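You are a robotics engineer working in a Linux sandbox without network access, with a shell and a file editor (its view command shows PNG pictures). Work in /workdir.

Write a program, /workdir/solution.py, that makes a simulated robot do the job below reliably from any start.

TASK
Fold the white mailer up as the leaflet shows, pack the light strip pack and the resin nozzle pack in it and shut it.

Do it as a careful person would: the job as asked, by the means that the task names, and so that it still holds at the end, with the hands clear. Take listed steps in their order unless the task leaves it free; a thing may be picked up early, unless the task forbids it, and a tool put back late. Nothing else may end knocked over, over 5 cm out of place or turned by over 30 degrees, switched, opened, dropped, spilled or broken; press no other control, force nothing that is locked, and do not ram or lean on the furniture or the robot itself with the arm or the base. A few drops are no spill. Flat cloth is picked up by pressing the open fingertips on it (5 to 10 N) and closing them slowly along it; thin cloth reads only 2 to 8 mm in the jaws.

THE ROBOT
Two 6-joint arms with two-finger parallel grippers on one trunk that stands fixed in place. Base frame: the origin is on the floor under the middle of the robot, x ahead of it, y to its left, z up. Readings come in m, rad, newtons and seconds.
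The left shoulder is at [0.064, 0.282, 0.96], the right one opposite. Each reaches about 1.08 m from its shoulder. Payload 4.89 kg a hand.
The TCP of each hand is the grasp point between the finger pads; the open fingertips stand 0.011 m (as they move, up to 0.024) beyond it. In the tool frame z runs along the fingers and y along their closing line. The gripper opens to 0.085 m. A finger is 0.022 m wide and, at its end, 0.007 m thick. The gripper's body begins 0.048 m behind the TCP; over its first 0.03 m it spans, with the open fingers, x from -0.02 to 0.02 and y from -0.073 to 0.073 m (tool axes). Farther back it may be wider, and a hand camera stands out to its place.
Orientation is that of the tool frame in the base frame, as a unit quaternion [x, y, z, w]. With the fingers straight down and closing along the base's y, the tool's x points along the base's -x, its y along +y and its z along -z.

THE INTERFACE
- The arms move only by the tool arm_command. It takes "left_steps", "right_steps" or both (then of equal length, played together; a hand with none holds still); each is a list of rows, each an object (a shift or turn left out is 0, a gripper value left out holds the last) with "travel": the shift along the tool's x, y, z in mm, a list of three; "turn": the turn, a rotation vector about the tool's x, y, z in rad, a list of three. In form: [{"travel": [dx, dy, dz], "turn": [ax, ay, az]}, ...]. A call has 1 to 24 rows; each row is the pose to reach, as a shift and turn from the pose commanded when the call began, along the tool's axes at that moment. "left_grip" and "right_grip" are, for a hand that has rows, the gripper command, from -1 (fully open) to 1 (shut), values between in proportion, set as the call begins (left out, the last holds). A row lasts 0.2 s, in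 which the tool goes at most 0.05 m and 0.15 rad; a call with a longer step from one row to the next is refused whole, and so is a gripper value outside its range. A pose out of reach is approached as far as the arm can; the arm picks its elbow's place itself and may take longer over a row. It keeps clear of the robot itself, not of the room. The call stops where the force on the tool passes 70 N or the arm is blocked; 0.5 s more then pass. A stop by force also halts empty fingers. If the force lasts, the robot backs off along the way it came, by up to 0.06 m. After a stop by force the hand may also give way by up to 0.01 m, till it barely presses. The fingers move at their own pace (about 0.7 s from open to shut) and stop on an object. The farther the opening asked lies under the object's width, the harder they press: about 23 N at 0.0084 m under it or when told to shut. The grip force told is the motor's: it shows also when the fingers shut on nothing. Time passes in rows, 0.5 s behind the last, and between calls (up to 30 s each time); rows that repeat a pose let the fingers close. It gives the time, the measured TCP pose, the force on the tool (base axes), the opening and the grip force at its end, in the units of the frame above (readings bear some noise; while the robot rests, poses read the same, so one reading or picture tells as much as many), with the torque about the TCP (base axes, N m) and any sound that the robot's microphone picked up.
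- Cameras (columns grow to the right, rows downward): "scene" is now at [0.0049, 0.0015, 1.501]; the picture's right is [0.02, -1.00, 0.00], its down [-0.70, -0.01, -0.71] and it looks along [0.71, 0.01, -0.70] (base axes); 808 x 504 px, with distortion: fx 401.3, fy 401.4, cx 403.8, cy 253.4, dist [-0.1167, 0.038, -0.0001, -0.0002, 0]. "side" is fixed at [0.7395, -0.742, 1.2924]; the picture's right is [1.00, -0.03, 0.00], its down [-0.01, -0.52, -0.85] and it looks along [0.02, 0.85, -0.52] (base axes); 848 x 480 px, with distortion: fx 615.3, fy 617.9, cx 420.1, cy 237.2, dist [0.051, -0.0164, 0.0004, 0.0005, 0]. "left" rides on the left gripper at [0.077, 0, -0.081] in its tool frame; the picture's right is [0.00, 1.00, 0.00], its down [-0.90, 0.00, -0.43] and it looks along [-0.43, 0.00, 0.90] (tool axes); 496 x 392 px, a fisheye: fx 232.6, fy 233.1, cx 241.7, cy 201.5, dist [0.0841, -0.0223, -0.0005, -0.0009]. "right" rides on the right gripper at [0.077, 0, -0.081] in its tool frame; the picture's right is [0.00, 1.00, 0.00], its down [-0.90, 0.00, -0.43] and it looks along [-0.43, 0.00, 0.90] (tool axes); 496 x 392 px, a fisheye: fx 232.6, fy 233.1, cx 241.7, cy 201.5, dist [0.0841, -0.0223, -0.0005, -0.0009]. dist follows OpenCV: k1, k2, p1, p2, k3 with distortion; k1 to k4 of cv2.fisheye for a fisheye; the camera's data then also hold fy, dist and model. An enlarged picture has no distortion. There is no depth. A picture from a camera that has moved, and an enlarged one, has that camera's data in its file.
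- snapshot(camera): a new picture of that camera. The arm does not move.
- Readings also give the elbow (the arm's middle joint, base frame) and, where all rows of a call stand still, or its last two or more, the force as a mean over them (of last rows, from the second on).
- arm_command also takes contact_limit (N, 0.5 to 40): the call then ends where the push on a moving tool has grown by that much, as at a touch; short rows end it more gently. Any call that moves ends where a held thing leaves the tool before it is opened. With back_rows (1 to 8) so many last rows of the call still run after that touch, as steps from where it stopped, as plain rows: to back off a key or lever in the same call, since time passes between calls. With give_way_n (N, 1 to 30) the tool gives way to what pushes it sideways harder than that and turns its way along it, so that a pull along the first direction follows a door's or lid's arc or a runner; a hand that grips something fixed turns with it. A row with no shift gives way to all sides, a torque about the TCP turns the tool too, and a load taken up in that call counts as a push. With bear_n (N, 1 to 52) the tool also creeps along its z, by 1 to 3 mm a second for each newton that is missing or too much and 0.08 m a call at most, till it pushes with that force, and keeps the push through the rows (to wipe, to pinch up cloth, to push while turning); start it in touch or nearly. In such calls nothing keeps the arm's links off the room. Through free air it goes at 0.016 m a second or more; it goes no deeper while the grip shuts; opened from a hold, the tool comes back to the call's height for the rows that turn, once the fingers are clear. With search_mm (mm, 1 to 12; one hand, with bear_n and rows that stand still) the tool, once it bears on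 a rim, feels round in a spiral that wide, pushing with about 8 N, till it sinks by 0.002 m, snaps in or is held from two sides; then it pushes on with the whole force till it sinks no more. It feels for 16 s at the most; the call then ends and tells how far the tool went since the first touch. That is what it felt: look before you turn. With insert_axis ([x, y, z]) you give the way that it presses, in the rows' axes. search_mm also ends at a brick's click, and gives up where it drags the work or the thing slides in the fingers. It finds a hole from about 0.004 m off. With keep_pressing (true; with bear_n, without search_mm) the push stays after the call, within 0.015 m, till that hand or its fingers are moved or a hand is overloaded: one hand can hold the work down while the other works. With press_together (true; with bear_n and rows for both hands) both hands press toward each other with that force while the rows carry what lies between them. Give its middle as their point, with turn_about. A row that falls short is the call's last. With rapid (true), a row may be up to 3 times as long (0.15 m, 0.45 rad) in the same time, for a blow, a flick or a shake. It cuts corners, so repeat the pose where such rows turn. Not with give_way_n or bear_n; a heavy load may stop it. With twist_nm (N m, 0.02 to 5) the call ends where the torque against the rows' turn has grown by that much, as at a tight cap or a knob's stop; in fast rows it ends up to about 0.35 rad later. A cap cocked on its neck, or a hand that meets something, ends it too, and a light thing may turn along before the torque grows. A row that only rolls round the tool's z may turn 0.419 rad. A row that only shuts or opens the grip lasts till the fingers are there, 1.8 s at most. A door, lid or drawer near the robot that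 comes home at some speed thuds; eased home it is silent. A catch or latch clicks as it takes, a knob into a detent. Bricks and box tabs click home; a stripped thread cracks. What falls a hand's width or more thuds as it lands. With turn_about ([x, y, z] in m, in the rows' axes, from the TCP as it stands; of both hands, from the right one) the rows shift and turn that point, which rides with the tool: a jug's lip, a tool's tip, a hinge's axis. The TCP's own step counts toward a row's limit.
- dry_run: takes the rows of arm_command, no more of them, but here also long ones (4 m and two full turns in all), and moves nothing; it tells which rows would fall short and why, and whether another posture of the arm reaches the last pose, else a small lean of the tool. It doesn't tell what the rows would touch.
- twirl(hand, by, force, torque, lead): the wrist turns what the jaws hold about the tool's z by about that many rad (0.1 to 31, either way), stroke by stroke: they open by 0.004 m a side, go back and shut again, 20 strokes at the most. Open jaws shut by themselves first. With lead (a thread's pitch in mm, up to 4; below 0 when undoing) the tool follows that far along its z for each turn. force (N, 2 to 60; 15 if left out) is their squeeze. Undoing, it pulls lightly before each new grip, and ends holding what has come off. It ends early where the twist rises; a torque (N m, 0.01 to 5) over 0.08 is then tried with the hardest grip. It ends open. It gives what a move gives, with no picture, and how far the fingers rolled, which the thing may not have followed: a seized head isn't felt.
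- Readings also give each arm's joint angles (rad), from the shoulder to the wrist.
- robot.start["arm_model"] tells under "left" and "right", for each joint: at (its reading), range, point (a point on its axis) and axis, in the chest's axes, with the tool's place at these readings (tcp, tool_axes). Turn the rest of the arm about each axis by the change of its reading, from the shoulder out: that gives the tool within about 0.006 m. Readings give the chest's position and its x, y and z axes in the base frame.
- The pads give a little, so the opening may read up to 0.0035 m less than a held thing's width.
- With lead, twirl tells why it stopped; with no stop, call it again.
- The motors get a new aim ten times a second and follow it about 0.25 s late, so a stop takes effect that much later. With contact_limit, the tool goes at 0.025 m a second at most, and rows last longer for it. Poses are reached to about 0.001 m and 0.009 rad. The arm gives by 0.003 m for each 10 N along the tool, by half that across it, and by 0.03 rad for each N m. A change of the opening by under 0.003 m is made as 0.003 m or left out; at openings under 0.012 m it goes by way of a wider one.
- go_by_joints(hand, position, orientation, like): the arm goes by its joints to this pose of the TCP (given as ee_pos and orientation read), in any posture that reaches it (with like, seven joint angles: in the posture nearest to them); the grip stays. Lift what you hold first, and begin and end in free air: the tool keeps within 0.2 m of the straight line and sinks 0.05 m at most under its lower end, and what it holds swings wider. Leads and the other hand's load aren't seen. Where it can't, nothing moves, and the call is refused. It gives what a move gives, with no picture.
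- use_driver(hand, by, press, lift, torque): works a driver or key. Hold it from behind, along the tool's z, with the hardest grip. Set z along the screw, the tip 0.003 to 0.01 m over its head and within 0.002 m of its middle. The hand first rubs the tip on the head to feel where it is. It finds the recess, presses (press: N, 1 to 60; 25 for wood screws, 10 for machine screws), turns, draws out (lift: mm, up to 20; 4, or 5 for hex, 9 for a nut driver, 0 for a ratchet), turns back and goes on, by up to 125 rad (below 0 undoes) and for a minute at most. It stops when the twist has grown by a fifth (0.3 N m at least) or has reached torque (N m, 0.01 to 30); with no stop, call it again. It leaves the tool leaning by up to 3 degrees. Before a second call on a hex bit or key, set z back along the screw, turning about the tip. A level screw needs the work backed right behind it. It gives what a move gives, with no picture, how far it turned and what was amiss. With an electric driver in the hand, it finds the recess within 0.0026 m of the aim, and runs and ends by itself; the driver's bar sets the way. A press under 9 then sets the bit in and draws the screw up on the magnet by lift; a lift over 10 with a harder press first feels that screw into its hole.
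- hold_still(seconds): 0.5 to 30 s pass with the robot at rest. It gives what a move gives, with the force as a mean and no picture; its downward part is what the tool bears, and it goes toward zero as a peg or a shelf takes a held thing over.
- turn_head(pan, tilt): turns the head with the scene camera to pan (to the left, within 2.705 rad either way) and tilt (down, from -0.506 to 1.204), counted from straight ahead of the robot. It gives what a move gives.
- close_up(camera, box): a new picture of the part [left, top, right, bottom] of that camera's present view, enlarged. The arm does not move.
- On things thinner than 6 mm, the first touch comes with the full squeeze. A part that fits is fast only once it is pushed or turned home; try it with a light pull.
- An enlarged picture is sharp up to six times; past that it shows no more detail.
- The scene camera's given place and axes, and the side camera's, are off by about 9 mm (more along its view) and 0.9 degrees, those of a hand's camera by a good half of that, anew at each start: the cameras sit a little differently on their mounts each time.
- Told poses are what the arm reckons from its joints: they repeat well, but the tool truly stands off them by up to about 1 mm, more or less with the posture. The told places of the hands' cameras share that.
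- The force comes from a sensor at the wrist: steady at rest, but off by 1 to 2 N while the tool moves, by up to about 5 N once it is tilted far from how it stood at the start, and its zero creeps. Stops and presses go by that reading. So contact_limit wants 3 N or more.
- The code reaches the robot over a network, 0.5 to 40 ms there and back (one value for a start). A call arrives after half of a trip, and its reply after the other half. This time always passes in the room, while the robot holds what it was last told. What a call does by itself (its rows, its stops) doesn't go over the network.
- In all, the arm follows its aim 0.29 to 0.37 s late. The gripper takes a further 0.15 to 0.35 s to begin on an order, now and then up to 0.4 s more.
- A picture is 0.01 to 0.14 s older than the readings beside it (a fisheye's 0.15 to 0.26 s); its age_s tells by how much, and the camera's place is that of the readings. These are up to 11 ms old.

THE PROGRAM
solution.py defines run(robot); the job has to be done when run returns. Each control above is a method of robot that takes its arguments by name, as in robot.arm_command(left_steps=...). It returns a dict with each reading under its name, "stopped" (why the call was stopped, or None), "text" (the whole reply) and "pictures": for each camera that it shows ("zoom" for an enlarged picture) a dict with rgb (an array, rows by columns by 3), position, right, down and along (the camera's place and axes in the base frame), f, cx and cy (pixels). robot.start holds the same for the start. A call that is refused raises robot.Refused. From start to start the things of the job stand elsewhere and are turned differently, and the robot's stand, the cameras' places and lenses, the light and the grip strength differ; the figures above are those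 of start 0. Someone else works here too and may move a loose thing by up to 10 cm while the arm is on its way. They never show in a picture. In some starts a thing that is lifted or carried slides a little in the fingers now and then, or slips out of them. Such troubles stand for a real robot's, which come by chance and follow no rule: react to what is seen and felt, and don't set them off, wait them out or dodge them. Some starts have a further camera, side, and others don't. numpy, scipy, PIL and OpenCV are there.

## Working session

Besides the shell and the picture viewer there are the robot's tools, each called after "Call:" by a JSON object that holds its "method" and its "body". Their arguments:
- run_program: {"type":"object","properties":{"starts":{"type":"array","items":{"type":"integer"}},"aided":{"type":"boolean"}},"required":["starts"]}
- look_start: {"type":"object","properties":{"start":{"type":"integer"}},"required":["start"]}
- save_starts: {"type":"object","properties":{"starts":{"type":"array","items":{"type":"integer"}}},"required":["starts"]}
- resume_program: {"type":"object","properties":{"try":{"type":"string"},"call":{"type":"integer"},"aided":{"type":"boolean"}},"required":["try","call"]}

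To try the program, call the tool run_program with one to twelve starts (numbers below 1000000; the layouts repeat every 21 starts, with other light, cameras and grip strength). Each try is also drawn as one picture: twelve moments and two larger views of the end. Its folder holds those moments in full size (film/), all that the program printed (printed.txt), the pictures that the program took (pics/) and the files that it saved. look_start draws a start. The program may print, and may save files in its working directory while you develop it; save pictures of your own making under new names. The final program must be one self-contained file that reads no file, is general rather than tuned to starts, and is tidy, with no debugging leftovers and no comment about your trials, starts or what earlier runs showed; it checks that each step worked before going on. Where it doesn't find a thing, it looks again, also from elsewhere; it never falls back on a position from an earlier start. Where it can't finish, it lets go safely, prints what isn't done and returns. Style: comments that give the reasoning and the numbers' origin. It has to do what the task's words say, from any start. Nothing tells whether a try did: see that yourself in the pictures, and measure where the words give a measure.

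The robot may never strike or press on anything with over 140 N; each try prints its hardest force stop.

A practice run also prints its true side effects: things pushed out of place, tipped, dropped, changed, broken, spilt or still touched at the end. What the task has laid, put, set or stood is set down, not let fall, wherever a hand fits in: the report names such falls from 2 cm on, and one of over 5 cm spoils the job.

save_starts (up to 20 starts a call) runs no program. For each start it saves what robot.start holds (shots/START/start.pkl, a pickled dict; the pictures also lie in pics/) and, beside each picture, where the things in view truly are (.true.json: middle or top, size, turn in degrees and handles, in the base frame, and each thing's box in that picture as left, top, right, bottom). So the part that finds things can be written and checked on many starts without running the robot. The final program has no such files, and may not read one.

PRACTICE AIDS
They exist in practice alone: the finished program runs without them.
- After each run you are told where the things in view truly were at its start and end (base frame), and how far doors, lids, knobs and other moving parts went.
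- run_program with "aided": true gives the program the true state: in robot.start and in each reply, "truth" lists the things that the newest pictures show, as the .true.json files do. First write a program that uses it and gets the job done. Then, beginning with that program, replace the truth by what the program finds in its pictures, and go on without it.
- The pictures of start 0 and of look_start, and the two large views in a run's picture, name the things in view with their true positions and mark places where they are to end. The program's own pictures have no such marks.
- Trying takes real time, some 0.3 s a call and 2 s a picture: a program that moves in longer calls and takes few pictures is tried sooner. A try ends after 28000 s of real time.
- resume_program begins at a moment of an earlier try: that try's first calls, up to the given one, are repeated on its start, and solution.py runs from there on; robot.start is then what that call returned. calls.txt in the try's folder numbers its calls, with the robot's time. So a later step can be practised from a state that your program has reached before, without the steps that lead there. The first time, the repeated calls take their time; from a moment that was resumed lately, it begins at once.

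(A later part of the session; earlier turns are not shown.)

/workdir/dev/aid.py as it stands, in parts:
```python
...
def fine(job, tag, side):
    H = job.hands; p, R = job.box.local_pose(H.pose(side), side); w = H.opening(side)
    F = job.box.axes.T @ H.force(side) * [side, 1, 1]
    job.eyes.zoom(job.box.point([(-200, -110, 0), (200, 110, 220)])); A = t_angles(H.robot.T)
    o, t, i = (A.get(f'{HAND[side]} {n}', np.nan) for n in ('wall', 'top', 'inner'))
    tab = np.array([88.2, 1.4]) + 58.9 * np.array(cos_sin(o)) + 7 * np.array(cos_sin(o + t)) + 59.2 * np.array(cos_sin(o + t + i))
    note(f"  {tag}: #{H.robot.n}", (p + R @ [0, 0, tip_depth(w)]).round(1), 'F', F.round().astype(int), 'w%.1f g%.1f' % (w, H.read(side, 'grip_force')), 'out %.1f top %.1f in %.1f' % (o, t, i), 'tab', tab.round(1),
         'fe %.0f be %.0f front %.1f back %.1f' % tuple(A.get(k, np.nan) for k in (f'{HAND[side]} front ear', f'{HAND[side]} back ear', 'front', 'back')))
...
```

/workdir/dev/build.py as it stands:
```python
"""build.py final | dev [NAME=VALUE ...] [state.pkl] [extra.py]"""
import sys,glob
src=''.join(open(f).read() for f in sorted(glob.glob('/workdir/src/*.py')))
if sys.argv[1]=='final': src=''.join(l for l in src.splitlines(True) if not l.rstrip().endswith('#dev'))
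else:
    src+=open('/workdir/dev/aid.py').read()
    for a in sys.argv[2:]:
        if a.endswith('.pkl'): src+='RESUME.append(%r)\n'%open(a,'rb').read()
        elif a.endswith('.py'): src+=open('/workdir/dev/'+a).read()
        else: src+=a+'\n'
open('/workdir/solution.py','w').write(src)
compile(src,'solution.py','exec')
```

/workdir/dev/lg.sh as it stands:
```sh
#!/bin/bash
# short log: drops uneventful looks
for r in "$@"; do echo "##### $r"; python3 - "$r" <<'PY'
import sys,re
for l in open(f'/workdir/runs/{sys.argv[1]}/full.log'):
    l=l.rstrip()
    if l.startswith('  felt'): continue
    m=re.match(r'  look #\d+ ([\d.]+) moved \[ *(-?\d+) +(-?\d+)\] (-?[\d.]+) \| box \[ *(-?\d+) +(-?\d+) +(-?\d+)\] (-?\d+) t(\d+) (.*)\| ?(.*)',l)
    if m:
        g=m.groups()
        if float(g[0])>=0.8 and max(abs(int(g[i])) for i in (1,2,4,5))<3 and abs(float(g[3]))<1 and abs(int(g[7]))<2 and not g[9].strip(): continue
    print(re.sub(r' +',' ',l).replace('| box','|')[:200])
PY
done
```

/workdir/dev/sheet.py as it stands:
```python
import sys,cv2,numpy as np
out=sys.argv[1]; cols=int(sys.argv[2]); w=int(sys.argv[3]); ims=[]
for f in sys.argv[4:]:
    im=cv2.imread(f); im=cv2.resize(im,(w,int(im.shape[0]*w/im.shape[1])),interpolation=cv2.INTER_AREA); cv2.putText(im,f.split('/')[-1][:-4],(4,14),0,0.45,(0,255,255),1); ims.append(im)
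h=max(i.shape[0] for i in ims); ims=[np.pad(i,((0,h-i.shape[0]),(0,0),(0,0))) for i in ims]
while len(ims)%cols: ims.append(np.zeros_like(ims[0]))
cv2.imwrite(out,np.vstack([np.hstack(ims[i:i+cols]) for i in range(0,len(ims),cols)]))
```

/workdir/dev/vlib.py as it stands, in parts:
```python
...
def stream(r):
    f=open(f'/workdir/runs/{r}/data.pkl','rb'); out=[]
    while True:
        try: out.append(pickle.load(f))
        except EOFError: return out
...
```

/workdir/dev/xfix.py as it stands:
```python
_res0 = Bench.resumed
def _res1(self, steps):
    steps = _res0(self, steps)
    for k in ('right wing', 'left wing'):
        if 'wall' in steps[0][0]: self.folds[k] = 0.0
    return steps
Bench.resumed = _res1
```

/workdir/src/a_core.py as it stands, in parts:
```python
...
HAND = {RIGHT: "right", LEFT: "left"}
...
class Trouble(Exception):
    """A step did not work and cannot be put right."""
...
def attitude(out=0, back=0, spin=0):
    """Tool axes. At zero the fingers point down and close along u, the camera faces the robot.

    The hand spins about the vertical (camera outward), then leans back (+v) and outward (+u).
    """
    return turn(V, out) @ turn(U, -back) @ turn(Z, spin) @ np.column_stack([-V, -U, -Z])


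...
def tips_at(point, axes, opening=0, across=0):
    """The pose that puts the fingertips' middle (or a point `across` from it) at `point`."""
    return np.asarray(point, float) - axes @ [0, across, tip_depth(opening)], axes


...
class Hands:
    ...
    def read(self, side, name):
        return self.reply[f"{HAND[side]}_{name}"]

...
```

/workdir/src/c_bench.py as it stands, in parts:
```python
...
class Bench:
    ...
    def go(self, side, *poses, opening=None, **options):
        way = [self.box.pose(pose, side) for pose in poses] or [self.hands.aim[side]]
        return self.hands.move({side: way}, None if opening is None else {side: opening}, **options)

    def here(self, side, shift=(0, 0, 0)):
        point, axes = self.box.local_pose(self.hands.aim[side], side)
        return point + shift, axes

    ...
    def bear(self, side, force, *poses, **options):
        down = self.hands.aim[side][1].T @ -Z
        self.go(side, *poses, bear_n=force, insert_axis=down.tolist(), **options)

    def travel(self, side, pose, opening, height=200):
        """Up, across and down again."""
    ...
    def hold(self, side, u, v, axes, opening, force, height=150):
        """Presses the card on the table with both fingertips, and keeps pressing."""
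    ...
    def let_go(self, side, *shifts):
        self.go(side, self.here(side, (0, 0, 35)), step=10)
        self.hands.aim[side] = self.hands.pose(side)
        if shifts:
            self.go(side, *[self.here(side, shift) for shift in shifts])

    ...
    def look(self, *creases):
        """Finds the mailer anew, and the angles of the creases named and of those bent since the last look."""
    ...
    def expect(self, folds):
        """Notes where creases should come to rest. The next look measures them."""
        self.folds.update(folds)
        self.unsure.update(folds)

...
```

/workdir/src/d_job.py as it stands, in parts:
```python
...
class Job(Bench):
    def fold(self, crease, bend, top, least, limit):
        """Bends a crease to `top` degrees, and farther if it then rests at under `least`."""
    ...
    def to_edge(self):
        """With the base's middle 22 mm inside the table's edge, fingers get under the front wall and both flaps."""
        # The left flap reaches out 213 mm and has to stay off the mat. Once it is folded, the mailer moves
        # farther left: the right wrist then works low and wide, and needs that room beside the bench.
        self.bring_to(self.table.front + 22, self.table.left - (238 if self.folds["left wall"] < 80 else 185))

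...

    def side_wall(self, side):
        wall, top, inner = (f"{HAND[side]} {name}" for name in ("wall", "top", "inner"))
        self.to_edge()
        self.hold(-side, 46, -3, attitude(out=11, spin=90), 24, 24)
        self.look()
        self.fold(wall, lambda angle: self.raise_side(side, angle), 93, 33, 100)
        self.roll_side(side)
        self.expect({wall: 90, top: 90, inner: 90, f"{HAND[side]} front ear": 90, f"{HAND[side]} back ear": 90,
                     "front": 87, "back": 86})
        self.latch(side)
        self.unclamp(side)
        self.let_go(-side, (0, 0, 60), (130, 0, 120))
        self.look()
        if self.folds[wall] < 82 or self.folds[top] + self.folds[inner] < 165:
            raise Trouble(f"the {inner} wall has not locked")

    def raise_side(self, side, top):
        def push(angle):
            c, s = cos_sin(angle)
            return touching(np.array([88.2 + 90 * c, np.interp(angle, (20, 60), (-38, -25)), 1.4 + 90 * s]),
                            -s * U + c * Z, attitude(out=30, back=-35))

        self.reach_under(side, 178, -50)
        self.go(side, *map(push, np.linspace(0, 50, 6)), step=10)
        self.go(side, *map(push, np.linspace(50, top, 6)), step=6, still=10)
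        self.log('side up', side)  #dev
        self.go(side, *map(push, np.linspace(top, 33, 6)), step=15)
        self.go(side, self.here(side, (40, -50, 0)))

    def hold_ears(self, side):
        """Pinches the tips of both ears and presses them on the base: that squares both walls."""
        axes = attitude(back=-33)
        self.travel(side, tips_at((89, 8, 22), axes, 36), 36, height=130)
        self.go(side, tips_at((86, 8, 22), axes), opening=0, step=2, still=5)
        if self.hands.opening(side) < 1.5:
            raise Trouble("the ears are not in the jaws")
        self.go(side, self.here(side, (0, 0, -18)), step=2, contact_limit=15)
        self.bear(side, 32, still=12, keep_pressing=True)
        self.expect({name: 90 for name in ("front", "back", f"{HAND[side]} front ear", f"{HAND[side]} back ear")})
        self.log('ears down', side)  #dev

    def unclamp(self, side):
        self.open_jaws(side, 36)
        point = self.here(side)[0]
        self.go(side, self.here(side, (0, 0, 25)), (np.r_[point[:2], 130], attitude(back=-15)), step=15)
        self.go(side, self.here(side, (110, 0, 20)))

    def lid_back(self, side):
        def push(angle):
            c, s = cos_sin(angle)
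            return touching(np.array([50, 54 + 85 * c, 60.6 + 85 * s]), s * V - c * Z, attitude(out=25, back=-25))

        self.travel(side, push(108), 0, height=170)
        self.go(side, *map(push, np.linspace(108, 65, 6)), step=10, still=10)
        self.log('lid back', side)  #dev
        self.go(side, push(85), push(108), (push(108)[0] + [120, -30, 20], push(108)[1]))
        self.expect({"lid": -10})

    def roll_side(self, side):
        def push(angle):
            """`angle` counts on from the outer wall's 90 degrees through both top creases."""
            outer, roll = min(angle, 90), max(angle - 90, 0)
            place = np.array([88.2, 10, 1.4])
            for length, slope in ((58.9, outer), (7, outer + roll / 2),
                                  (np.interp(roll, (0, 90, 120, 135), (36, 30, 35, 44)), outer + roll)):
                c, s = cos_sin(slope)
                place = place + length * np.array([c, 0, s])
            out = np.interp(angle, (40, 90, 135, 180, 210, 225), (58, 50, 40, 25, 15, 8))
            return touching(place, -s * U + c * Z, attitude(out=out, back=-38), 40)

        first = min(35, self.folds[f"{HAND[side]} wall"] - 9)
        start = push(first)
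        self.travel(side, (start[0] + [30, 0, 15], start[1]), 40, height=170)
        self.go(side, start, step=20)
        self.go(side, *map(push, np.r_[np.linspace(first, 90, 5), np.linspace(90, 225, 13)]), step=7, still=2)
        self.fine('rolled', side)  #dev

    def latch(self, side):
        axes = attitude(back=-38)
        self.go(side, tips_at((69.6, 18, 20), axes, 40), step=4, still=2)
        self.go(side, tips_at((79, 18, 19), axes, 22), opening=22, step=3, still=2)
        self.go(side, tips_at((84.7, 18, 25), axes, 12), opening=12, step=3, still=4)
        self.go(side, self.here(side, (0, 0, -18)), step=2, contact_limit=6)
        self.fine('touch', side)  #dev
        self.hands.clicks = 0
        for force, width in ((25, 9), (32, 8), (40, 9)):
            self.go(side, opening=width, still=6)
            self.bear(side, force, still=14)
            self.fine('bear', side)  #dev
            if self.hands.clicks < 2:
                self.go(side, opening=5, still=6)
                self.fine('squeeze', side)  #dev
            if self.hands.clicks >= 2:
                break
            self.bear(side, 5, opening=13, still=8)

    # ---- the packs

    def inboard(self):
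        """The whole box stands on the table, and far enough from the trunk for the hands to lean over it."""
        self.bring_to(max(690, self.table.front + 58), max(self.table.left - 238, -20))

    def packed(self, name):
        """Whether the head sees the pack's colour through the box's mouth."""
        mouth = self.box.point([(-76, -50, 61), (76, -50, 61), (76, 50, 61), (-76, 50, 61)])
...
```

```bash
cd /workdir; dev/lg.sh 053_start17
```

```text
##### 053_start17
== fold and lock the left wall #182 t=375 real 0
 look #185 0.93 moved [0 0] -0.0 | [-1 0 2] -0 t0 front=81 back=79 | Rbe:93/86
 side up: #196 t=399 [ 96 -15 88] F [1 0 1] w0 box [-1 5 1] -3 t0 Lin=3 Ltop=5 Lfe=90 Lout=90 Lbe=90
 look #199 0.96 moved [0 5] -2.8 | [-1 0 1] -0 t0 Lin=1 Lfe=86 Ltop=1 | Rbe:93/86 Lout:47/nan
 rolled: #205 [71.2 18.3 37.3] F [0 1 4] w40.1 g0.6 out 90.4 top 70.1 in 62.9 tab [38.2 22. ] fe 94 be 95 front 80.8 back 79.5
 touch: #212 [84.1 17.3 14.3] F [-1 1 2] w12.0 g0.7 out 90.1 top 61.2 in 115.3 tab [78.4 4.6] fe 90 be 90 front 81.2 back 81.0
 bear: #215 [85.4 17.4 12.5] F [ 3 -3 23] w9.7 g3.9 out 90.1 top 68.8 in 111.2 tab [81.7 3.6] fe 90 be 90 front 81.8 back 81.8
 squeeze: #217 [85.4 17.7 11.9] F [ 4 -2 25] w9.1 g19.0 out 90.0 top 70.7 in 109.4 tab [81.7 3.4] fe 90 be 90 front 82.1 back 82.1
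 bear: #221 [85.2 18.3 12.7] F [ 5 -1 30] w9.7 g20.6 out 90.1 top 74.3 in 106.0 tab [81.8 3. ] fe 90 be 90 front 82.5 back 82.5
 squeeze: #223 [85.2 18.3 12.5] F [ 5 -1 31] w9.7 g20.6 out 90.0 top 76.3 in 104.0 tab [81.7 2.8] fe 90 be 90 front 82.7 back 82.7
 #224 ['heard: click, click']
 bear: #227 [85.1 17. 9.5] F [ 2 0 36] w9.1 g1.6 out 89.6 top 93.4 in 87.1 tab [81.7 0.7] fe 90 be 90 front 88.0 back 84.8
 look #233 0.83 moved [2 1] 1.2 | [0 0 1] -1 t0 Ltop=92 Lin=87 Lfe=89 | front:88/nan back:88/nan Rbe:93/86 Lfe:77/89 Lbe:76/89 Lout:90/90 Ltop:16/92 Lin:6/87
TROUBLE the left inner wall has not locked ['side_wall:1172']
 trouble: #234 t=464 [175 -11 148] F [1 0 0] w24 box [0 0 1] -1 t0
END #234 real 184
```

```bash
cd /workdir && grep -v felt runs/048_start17/full.log | sed -n '/fold the front/,/lock the left/p' | sed 's/  */ /g' | cut -c1-200; grep -A4 'lock the left' runs/048_start17/full.log | head -6 | cut -c1-200;  python3 dev/sheet.py /tmp/s1.png 2 800 runs/053_start17/pics/$(ls runs/053_start17/pics | grep zoom.png | tail -2 | head -1) runs/053_start17/pics/$(ls runs/053_start17/pics | grep zoom.png | tail -3 | head -1)
```

```text
== fold the front and back walls #71 t=107 real 142 {'left': 288, 'front': 591, 'right': -393, 'back': 1049}
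 look #72 0.99 moved [0 0] -0.0 | box [0 0 1] -0 t0 | 
 look #74 0.99 moved [0 0] 0.0 | box [0 0 1] -0 t0 | 
 look #78 0.99 moved [0 0] -0.0 | box [0 0 2] -0 t0 | 
 base up: #83 t=130 [ 33 1 141] F [ 0 -1 1] w0 box [ 0 38 53] 1 t72 back=71 front=6
 look #93 0.90 moved [1 0] 0.4 | box [-1 0 1] -1 t0 back=30 front=1 | back:30/30
 over 152.0 146.9: #100 t=167 [ 29 -27 29] F [ 2 -9 8] w0 box [-1 1 1] -1 t0 front=143 Lfe=-17 Rfe=-17
 look #104 0.81 moved [0 1] -0.3 | box [-1 0 1] -0 t0 front=85 Rfe=-8 Lfe=-8 | front:85/85 Rfe:-1/-8 Lfe:-1/-8
 look #106 0.92 moved [0 0] 0.0 | box [-1 0 1] -1 t0 | Rbe:9/0 Lbe:19/0
 look #113 0.91 moved [0 0] 0.0 | box [-1 0 2] -1 t0 | Rbe:7/0 Rwing:86/0 Lbe:20/0
 over 149.0 146.1: #120 t=226 [44 8 44] F [-1 5 9] w0 box [-1 0 1] -1 t0 Rbe=-10 back=142 Lbe=-10 lid=8
 look #124 0.81 moved [ 0 -1] -0.3 | box [-1 -1 2] -0 t0 Lbe=-4 Rbe=-4 back=84 lid=1 | back:85/84 Rbe:7/-4 Rwing:86/0 Lbe:20/-4
== fold the right ears #127 t=250 real 410 
 look #129 0.81 moved [0 0] 0.0 | box [-1 -1 2] -0 t0 | Rbe:7/-4 Rwing:86/0 Lbe:20/-4
 look #133 0.81 moved [0 0] 0.0 | box [-1 -1 2] -0 t0 | Rbe:8/-4 Rwing:86/0 Lbe:20/-4
 look #142 0.83 moved [0 0] -0.0 | box [-1 0 2] -0 t0 Rbe=86 | Rbe:93/86 Rwing:86/0 Lbe:20/-4
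 look #151 0.82 moved [0 0] 0.1 | box [-1 0 2] -0 t0 Rfe=85 | Rfe:90/85 Rbe:93/86 Rwing:86/0 Lbe:20/-4
== fold the left ears #154 t=308 real 501 
 look #157 0.83 moved [0 0] 0.1 | box [-1 0 2] -0 t0 | Rbe:93/86 Rwing:86/0 Lbe:20/-4
 look #161 0.82 moved [0 0] 0.0 | box [-1 0 2] -0 t0 | Rbe:93/86 Rwing:86/0 Lbe:20/-4
 look #170 0.89 moved [0 0] -0.0 | box [-1 0 2] -0 t0 Lbe=85 | Rbe:93/86 Rwing:86/0 Lbe:84/85
 look #179 0.86 moved [0 0] -0.1 | box [-1 0 2] -0 t0 Lfe=86 | Rbe:93/86 Rwing:86/0 Lfe:85/86
== fold and lock the left wall #182 t=375 real 608 
== fold and lock the left wall #182 t=375 real 608 
  look #183 0.87 moved [0 0] -0.0 | box [-1  0  2] -0 t0  | Rbe:93/86 Rwing:86/0
  look #185 0.93 moved [0 0] -0.0 | box [-1  0  2] -0 t0 front=81 back=79 | Rbe:93/86 Rwing:86/0
  felt 731.4 w25
  look #189 0.91 moved [0 0] -0.0 | box [-1  0  1] -0 t0  | Rbe:93/86 Rwing:86/0
--
```

View /tmp/s1.png

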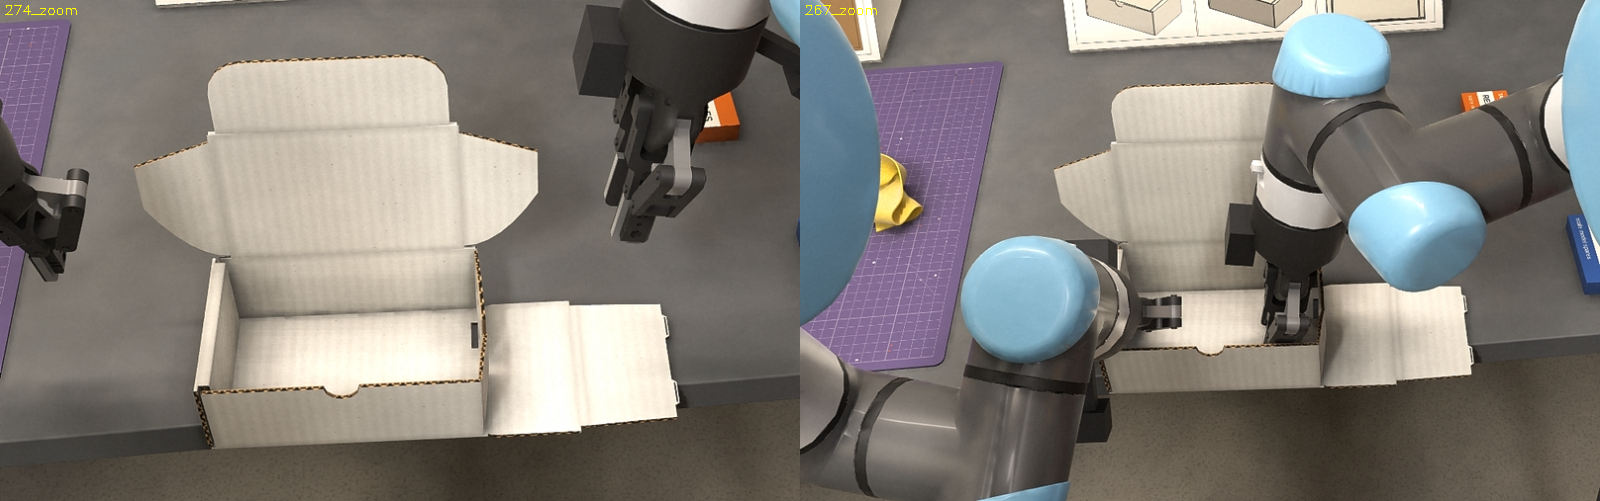

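```bash
cd /workdir && cat dev/vlib.py | head -60; python3 - <<'EOF'
exec(open('/workdir/dev/vlib.py').read())
for run in ('048_start17','048_start12'):
    print(run)
    for kind,d in stream(run):
        if kind=='look':
            A={t['name'][13:]:t['now'] for t in d['truth'] if 'now' in t}
            if A.get('front wall',90)>20: print(d['n'],A.get('front wall'),A.get('back wall'),A.get('lid'),'%.0f %.0f'%(d['folds']['front'],d['folds']['back']),end=' | ')
    print()
EOF
```

```text
import sys,glob,pickle,json,time,numpy as np,cv2
sys.path.insert(0,'/workdir/dev')
exec(''.join(open(f).read() for f in sorted(glob.glob('/workdir/src/*.py'))))
np.set_printoptions(precision=2,suppress=True,linewidth=200)
def overlay(cam,m,k=1.0,reach=2):
    im=cv2.resize(cam.picture['rgb'][...,::-1],None,fx=k,fy=k,interpolation=cv2.INTER_CUBIC).copy()
    sh,f,px,st=m.edges(cam); off,s=find_steps(cam,px[sh],st[sh],reach)
    for p,q in zip(px[sh],s): cv2.circle(im,tuple(int(v) for v in np.round(((p+0.5)*k-0.5)*8)),10,(0,200,0) if q>0.5 else (0,0,255),-1,cv2.LINE_AA,3)
    return im
def true_frame(T):
    # averages all flat panel centres for finer resolution
    m=[t for t in T if t['name']=='white mailer'][0]; c=np.array(m['centre'])*1000
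    loc={'inner wall':(183.0,0),'wall top':(150.6,0),'outer wall':(117.6,0)}
    P=[(0,0)];Q=[c[:2]]
    for t in T:
        n=t['name'].replace('white mailer ','')
        if abs(t.get('now',9))>2: continue
        p={'front wall':(0,-83.6),'back wall':(0,83.6),'lid':(0,165.35),'tuck flap':(0,243.9)}.get(n)
        for k,v in loc.items():
            if n.endswith(k): p=(v[0]*(1 if n.startswith('right') else -1),0)
        if p: P.append(p);Q.append(np.array(t['centre'][:2])*1000)
    P=np.array(P,float)@[1,1j];Q=np.array(Q)@[1,1j]
    if len(P)<3: return Frame([*c[:2],730],m['yaw'])
    r=((Q-Q.mean())*(P-P.mean()).conj()).sum(); r/=abs(r); o=Q.mean()-r*P.mean()
    return Frame([o.real,o.imag,730],np.degrees(np.angle(r)))
def stream(r):
    f=open(f'/workdir/runs/{r}/data.pkl','rb'); out=[]
    while True:
        try: out.append(pickle.load(f))
        except EOFError: return out
def fat(p):
    p=dict(p); p['rgb']=cv2.imdecode(p['rgb'],1)
    if 'hands' in p: p['hands']=cv2.imdecode(p['hands'],0)
    return p
def pic(r,n):
    p=json.load(open(f'/workdir/runs/{r}/pics/{n}.json')); p['rgb']=cv2.imread(f'/workdir/runs/{r}/pics/{n}.png')[...,::-1].copy(); return p
048_start17
15 None None None 0 0 | 17 None None None 1 -5 | 33 None None None 0 -0 | 47 None None None 0 -0 | 59 None None None 0 -0 | 71 None None None 0 -0 | 72 None None None 0 -0 | 104 85.4 30.1 0.2 86 30 | 106 85.3 30.1 0.2 85 30 | 113 None None None 85 30 | 124 85.3 84.4 1.4 85 85 | 129 85.3 84.4 1.4 85 85 | 133 85.3 84.3 1.4 85 85 | 142 None None None 85 85 | 151 None None None 85 81 | 157 None None None 80 80 | 161 None None None 80 80 | 170 None None None 80 80 | 179 None None None 80 79 | 183 None None None 80 79 | 185 80.9 79.1 1.3 80 79 | 189 80.9 79.1 1.3 80 79 | 199 80.9 79.1 1.2 80 79 | 212 92.5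 92.6 -11.0 90 90 | 253 None None None 92 93 | 260 None None None 85 82 | 262 85.8 82.7 -11.5 85 82 | 264 85.8 82.7 -11.5 85 82 | 266 85.8 82.7 -11.5 85 82 | 274 None None None 85 83 | 276 85.3 76.4 -10.0 85 77 | 278 85.3 76.4 -10.0 85 77 | 280 85.3 76.4 -10.0 85 77 | 288 None None None 85 79 | 290 85.3 76.3 -10.0 85 79 | 294 85.3 76.3 -10.0 85 79 | 303 92.5 91.9 -10.0 90 90 | 345 None None None 92 94 | 
048_start12
15 None None None 0 0 | 17 None None None -0 0 | 33 None None None 0 -0 | 48 None None None 0 -0 | 68 None None None 1 -0 | 82 None None None 1 -0 | 94 None None None 1 -0 | 106 None None None 1 -0 | 107 None None None 1 -0 | 139 86.8 31.1 0.3 86 31 | 141 86.8 31.1 0.3 86 31 | 148 None None None 86 31 | 159 86.7 85.2 1.5 86 85 | 164 86.7 85.2 1.4 86 86 | 168 86.7 85.1 1.4 86 85 | 177 None None None 86 85 | 186 None None None 86 80 | 192 None None None 82 80 | 196 None None None 82 80 | 205 None None None 82 80 | 214 None None None 82 80 | 218 None None None 82 80 | 220 82.2 80.4 1.3 82 80 | 224 82.2 80.4 1.3 82 80 | 234 82.2 80.4 1.2 82 80 | 248 91.3 92.5 -11.1 90 90 | 290 None None None 91 92 | 297 None None None 87 84 | 299 87.2 83.6 -11.6 87 84 | 301 87.2 83.6 -11.6 87 84 | 303 87.2 83.6 -11.6 87 84 | 311 None None None 87 85 | 313 86.7 77.2 -10.1 86 79 | 315 86.7 77.2 -10.1 86 79 | 317 86.7 77.2 -10.1 86 79 | 325 None None None 86 80 | 327 86.7 77.1 -10.1 86 79 | 331 86.7 77.1 -10.1 86 79 | 339 92.5 91.0 -10.1 90 90 | 401 None None None 92 93 | 
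```

```bash
cd /workdir
python3 - <<'EOF'
p='/workdir/src/d_job.py'; s=open(p).read()
a=s.index("    def side_wall(self, side):"); b=s.index("    def raise_side(")
s=s[:a]+'''    def side_wall(self, side):
        wall = f"{HAND[side]} wall"
        self.to_edge()
        self.hold(-side, 46, -3, attitude(out=11, spin=90), 24, 24)
        self.look()
        self.fold(wall, lambda angle: self.raise_side(side, angle), 93, 33, 100)
        self.roll_side(side)
        self.straddle(side)
        self.let_go(-side, (0, 0, 60), (60, 0, 110))
        if not self.hands.clicks and self.folds[f"{HAND[-side]} wall"] < 45:
            self.square_walls(-side)
        for force in (32, 40, 46):
            if not self.hands.clicks:
                self.bear(side, 5, opening=13, still=8)
                self.go(side, opening=8.5, still=6)
                self.bear(side, force, still=20)
                self.fine('bear', side)  #dev
            if not self.hands.clicks:
                self.bear(side, force, opening=13, still=20)
                self.fine('open', side)  #dev
        self.unclamp(side)
        self.folds.update({f"{HAND[side]} {name}": 90 for name in ("top", "inner", "front ear", "back ear")})
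        self.expect({wall: 90, "front": 88, "back": 86})
        self.look()
        if not self.hands.clicks or self.folds[wall] < 80:
            raise Trouble(f"the {wall} has not locked")

'''+s[b:]
a=s.index("    def hold_ears(self, side):"); b=s.index("    def unclamp(")
s=s[:a]+'''    def square_walls(self, side):
        """Pinches the tips of both ears and brings them down on the base: that squares both walls."""
        axes = attitude(back=-33)
        self.travel(side, tips_at((89, 8, 22), axes, 36), 36, height=130)
        self.go(side, tips_at((86, 8, 22), axes), opening=0, step=2, still=5)
        self.go(side, self.here(side, (0, 0, -17)), step=1, contact_limit=12)
        self.log('ears down', side)  #dev
        self.fine('ears down', -side)  #dev
        self.unclamp(side)
        self.fine('ears off', -side)  #dev

'''+s[b:]
a=s.index("    def lid_back(self, side):"); b=s.index("    def roll_side(")
s=s[:a]+s[b:]
a=s.index("    def latch(self, side):"); b=s.index("    # ---- the packs")
s=s[:a]+'''    def straddle(self, side):
        axes = attitude(back=-38)
        self.hands.clicks = 0
        self.go(side, tips_at((69.6, 18, 20), axes, 40), step=4, still=2)
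        self.go(side, tips_at((79, 18, 19), axes, 22), opening=22, step=3, still=2)
        self.go(side, tips_at((84.7, 18, 22), axes, 12), opening=12, step=3, still=4)
        self.go(side, self.here(side, (0, 0, -15)), step=2, contact_limit=6)
        self.fine('touch', side)  #dev
        self.go(side, opening=8.7, still=6)
        self.bear(side, 25, still=14, keep_pressing=True)
        self.fine('bear', side)  #dev

'''+s[b:]
open(p,'w').write(s)
EOF
python3 dev/build.py dev runs/048_start17/state_182.pkl runs/048_start12/state_217.pkl xfix.py MAX_TROUBLES=0
```

```text
(no output)
```

Call:
{"method": "resume_program", "body": {"try": "048_start17", "call": 182, "aided": true}}

```text
start 17: the program ran to its end; ended at 627 s after 144 calls; force stops 0; side effects: none; picture: runs/054_start17/film.png
truly, at the start (base frame, m): white mailer middle [0.707, 0.073, 0.732], turned -97.0 degrees; light strip pack middle [0.676, -0.297, 0.738], turned 178.0 degrees; white mailer inside top [0.711, 0.072, 0.733], turned -97.0 degrees; resin nozzle pack middle [0.865, -0.172, 0.738], turned 127.0 degrees; white mailer left front ear middle [0.638, 0.19, 0.732], turned to -0.0 degrees (shut 90.0, open 0.0); white mailer front wall middle [0.624, 0.082, 0.732], turned to -0.0 degrees (shut 90.0, open 0.0); white mailer left outer wall middle [0.72, 0.19, 0.732], turned to 0.9 degrees (shut 90.0, open 0.0); white mailer right front ear middle [0.613, -0.026, 0.732], turned to 0.0 degrees (shut 90.0, open 0.0); white mailer left wall top middle [0.724, 0.223, 0.732], turned to 0.1 degrees (shut 90.0, open 0.0); white mailer left inner wall middle [0.728, 0.255, 0.733], turned to 0.1 degrees (shut 90.0, open 0.0); white mailer right inner wall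 middle [0.686, -0.109, 0.732], turned to 0.0 degrees (shut 90.0, open 0.0); white mailer right outer wall middle [0.693, -0.044, 0.732], turned to 0.0 degrees (shut 90.0, open 0.0); white mailer left back ear middle [0.801, 0.171, 0.731], turned to 0.0 degrees (shut 90.0, open 0.0); white mailer back wall middle [0.79, 0.063, 0.731], turned to 0.0 degrees (shut 90.0, open 0.0); white mailer right wall top middle [0.69, -0.077, 0.732], turned to -0.0 degrees (shut 90.0, open 0.0)
truly, at the end (base frame, m): white mailer middle [0.624, 0.109, 0.731], turned -91.0 degrees; light strip pack middle [0.676, -0.297, 0.738], turned 178.0 degrees; white mailer inside top [0.628, 0.109, 0.733], turned -91.0 degrees; resin nozzle pack middle [0.864, -0.229, 0.738], turned 180.0 degrees; white mailer front wall middle [0.57, 0.11, 0.761], turned to 89.3 degrees (shut 90.0, open 0.0); white mailer lid middle [0.68, 0.107, 0.843], turned to -1.0 degrees (shut 90.0, open 0.0); white mailer back wall middle [0.678, 0.107, 0.761], turned to 89.3 degrees (shut 90.0, open 0.0); white mailer left wall top middle [0.626, 0.194, 0.791], turned to 86.1 degrees (shut 90.0, open 0.0); white mailer right wall top middle [0.622, 0.023, 0.79], turned to 90.7 degrees (shut 90.0, open 0.0); white mailer left inner wall middle [0.626, 0.19, 0.762], turned to 93.2 degrees (shut 90.0, open 0.0); white mailer right inner wall middle [0.622, 0.027, 0.761], turned to 88.6 degrees (shut 90.0, open 0.0); white mailer left front ear middle [0.595, 0.194, 0.76], turned to 89.5 degrees (shut 90.0, open 0.0); white mailer left outer wall middle [0.626, 0.197, 0.761], turned to 89.5 degrees (shut 90.0, open 0.0); white mailer right front ear middle [0.591, 0.024, 0.76], turned to 89.5 degrees (shut 90.0,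 open 0.0); white mailer right outer wall middle [0.622, 0.02, 0.761], turned to 89.5 degrees (shut 90.0, open 0.0); white mailer left back ear middle [0.656, 0.193, 0.76], turned to 89.5 degrees (shut 90.0, open 0.0)
truly, parts that move: white mailer left front ear turns from 90 (shut) to 0 (open) degrees: -0 at the start, -0 to 100.2 on the way, 89.5 at the end; white mailer front wall turns from 90 (shut) to 0 (open) degrees: -0 at the start, -0 to 89.3 on the way, 89.3 at the end; white mailer left outer wall turns from 90 (shut) to 0 (open) degrees: 0.9 at the start, 0 to 91.8 on the way, 89.5 at the end; white mailer right front ear turns from 90 (shut) to 0 (open) degrees: 0 at the start, 0 to 90 on the way, 89.5 at the end; white mailer left wall top turns from 90 (shut) to 0 (open) degrees: 0.1 at the start, -0.2 to 87.6 on the way, 86.1 at the end; white mailer left inner wall turns from 90 (shut) to 0 (open) degrees: 0.1 at the start, 0.1 to 117.6 on the way, 93.2 at the end; white mailer right inner wall turns from 90 (shut) to 0 (open) degrees: 0 at the start, 0 to 101 on the way, 88.6 at the end; white mailer right outer wall turns from 90 (shut) to 0 (open) degrees: 0 at the start, 0 to 90.4 on the way, 89.5 at the end
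While trying to pack the light strip pack: the mailer is not to be seen.
```

```bash
cd /workdir; dev/lg.sh 054_start17
```

```text
##### 054_start17
== fold and lock the left wall #182 t=375 real 0
 look #185 0.93 moved [0 0] -0.0 | [-1 0 2] -0 t0 front=81 back=79 | Rbe:93/86
 side up: #196 t=399 [ 95 -15 88] F [1 0 1] w0 box [-1 5 1] -3 t0 Lin=4 Ltop=5 Lfe=90 Lout=90 Lbe=90
 look #199 0.96 moved [0 5] -2.8 | [-1 0 1] -0 t0 Lin=1 Lfe=86 Ltop=1 | Rbe:93/86 Lout:47/nan
 rolled: #205 [71. 18.3 37.5] F [0 1 3] w40.1 g0.5 out 90.3 top 69.9 in 62.9 tab [38.1 22.2] fe 93 be 95 front 80.8 back 79.4
 touch: #212 [83.9 17.6 14.6] F [-1 1 2] w12.0 g1.0 out 90.0 top 61.6 in 114.9 tab [78.4 4.5] fe 90 be 90 front 81.2 back 81.0
 bear: #215 [85. 17.5 12.7] F [ 3 -3 23] w9.7 g3.5 out 90.1 top 68.6 in 111.4 tab [81.7 3.6] fe 90 be 90 front 81.8 back 81.8
 #218 ['heard: click, click']
 ears down: #221 t=444 [86 8 21] F [1 1 1] w3 box [0 0 2] -0 t0 Lin=95 Rfe=90 Ltop=86 Lfe=90 Rbe=90 back=88 front=88
 ears down: #222 [84.8 17.9 10.5] F [ 1 -1 24] w9.7 g4.6 out 89.7 top 85.9 in 94.5 tab [81.6 1.6] fe 90 be 90 front 88.2 back 88.4
 ears off: #226 [84.8 18. 10.4] F [ 3 -1 24] w9.7 g3.7 out 89.8 top 86.3 in 94.1 tab [81.6 1.6] fe 90 be 90 front 88.2 back 88.4
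 look #230 0.86 moved [1 0] -0.3 | [0 0 2] -0 t0 Lin=93 Rfe=85 Rbe=86 | front:88/nan back:89/nan Rbe:92/86 Lout:89/90
== fold and lock the right wall #230 t=456 real 157
 look #234 0.70 moved [0 0] -0.0 | [-1 0 2] -0 t0 | Rbe:92/86
 look #236 0.70 moved [0 0] -0.0 | [-1 0 2] -0 t0 | Rbe:92/86
 look #238 0.70 moved [0 0] -0.0 | [-1 0 2] -0 t0 | Rbe:92/86
 look #248 0.90 moved [11 8] -1.6 | [0 0 1] -0 t0 |
 look #250 0.69 moved [0 0] -0.0 | [-1 0 1] -0 t0 lid=-0 | back:130/89 lid:16/-0 Rbe:91/86
 look #252 0.70 moved [0 0] -0.0 | [-1 0 1] -0 t0 | back:130/89 lid:16/-0 Rbe:91/86
 look #254 0.70 moved [0 0] -0.0 | [-1 0 1] -0 t0 | back:130/89 lid:16/-0 Rbe:91/86
 look #263 0.69 moved [3 5] 0.3 | [-1 1 1] -0 t0 |
 look #265 0.78 moved [2 5] 0.2 | [0 1 1] -0 t0 |
 look #267 0.78 moved [2 5] 0.2 | [0 1 1] -0 t0 |
 look #269 0.69 moved [0 0] -0.0 | [-1 1 1] -0 t0 | Rbe:92/86
 look #271 0.69 moved [0 0] -0.0 | [-1 1 1] -0 t0 | Rbe:92/86
 look #273 0.69 moved [0 0] -0.0 | [-1 1 1] -0 t0 | Rbe:92/86
 look #283 0.81 moved [-2 4] -2.6 | [-1 1 1] -1 t0 |
 look #287 0.80 moved [-2 4] -2.4 | [-1 0 1] -0 t0 front=85 lid=-2 |
 side up: #293 t=568 [ 93 -17 88] F [1 1 2] w0 box [-2 4 1] 3 t0 Rin=3 Rtop=4 Rfe=90 Rout=90
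 look #296 0.85 moved [-1 4] 3.1 | [-1 0 1] -0 t0 Rin=1 Rfe=85 | Rout:47/nan
 rolled: #302 [70.1 17.6 37.7] F [1 0 4] w40.1 g0.7 out 90.3 top 96.7 in 32.0 tab [34.9 22.2] fe 90 be 90 front 85.2 back 87.9
 #307 ['heard: click, click']
 touch: #308 [84.7 17.6 12.3] F [1 1 2] w11.2 g0.1 out 89.6 top 80.8 in 98.4 tab [80.5 2.3] fe 89 be 90 front 85.4 back 87.9
 bear: #311 [84.6 17.4 9.7] F [ 3 1 23] w9.1 g2.4 out 89.6 top 91.2 in 89.2 tab [81.6 1. ] fe 90 be 90 front 85.4 back 87.9
 look #317 0.81 moved [-1 -2] 0.6 | [-1 1 1] -0 t0 Rtop=91 Rin=89 | front:89/nan back:90/nan Rout:88/90
== pack the light strip pack #317 t=612 real 412
 look #321 0.58 moved [0 0] 0.0 | [-1 1 1] -0 t0 front=89 Rfe=90 |
 look #323 0.58 moved [0 0] 0.0 | [-1 1 1] -0 t0 |
 look #325 0.58 moved [0 0] 0.0 | [-1 1 1] -0 t0 |
TROUBLE the mailer is not to be seen ['pack_in:1263', 'inboard:1250', 'bring_to:886', 'drag:842', 'hold:685', 'look:739']
 trouble: #326 t=622 [-1 -4 63] F [1 0 1] w50 box [-1 0 1] -0 t0
END #326 real 428
```

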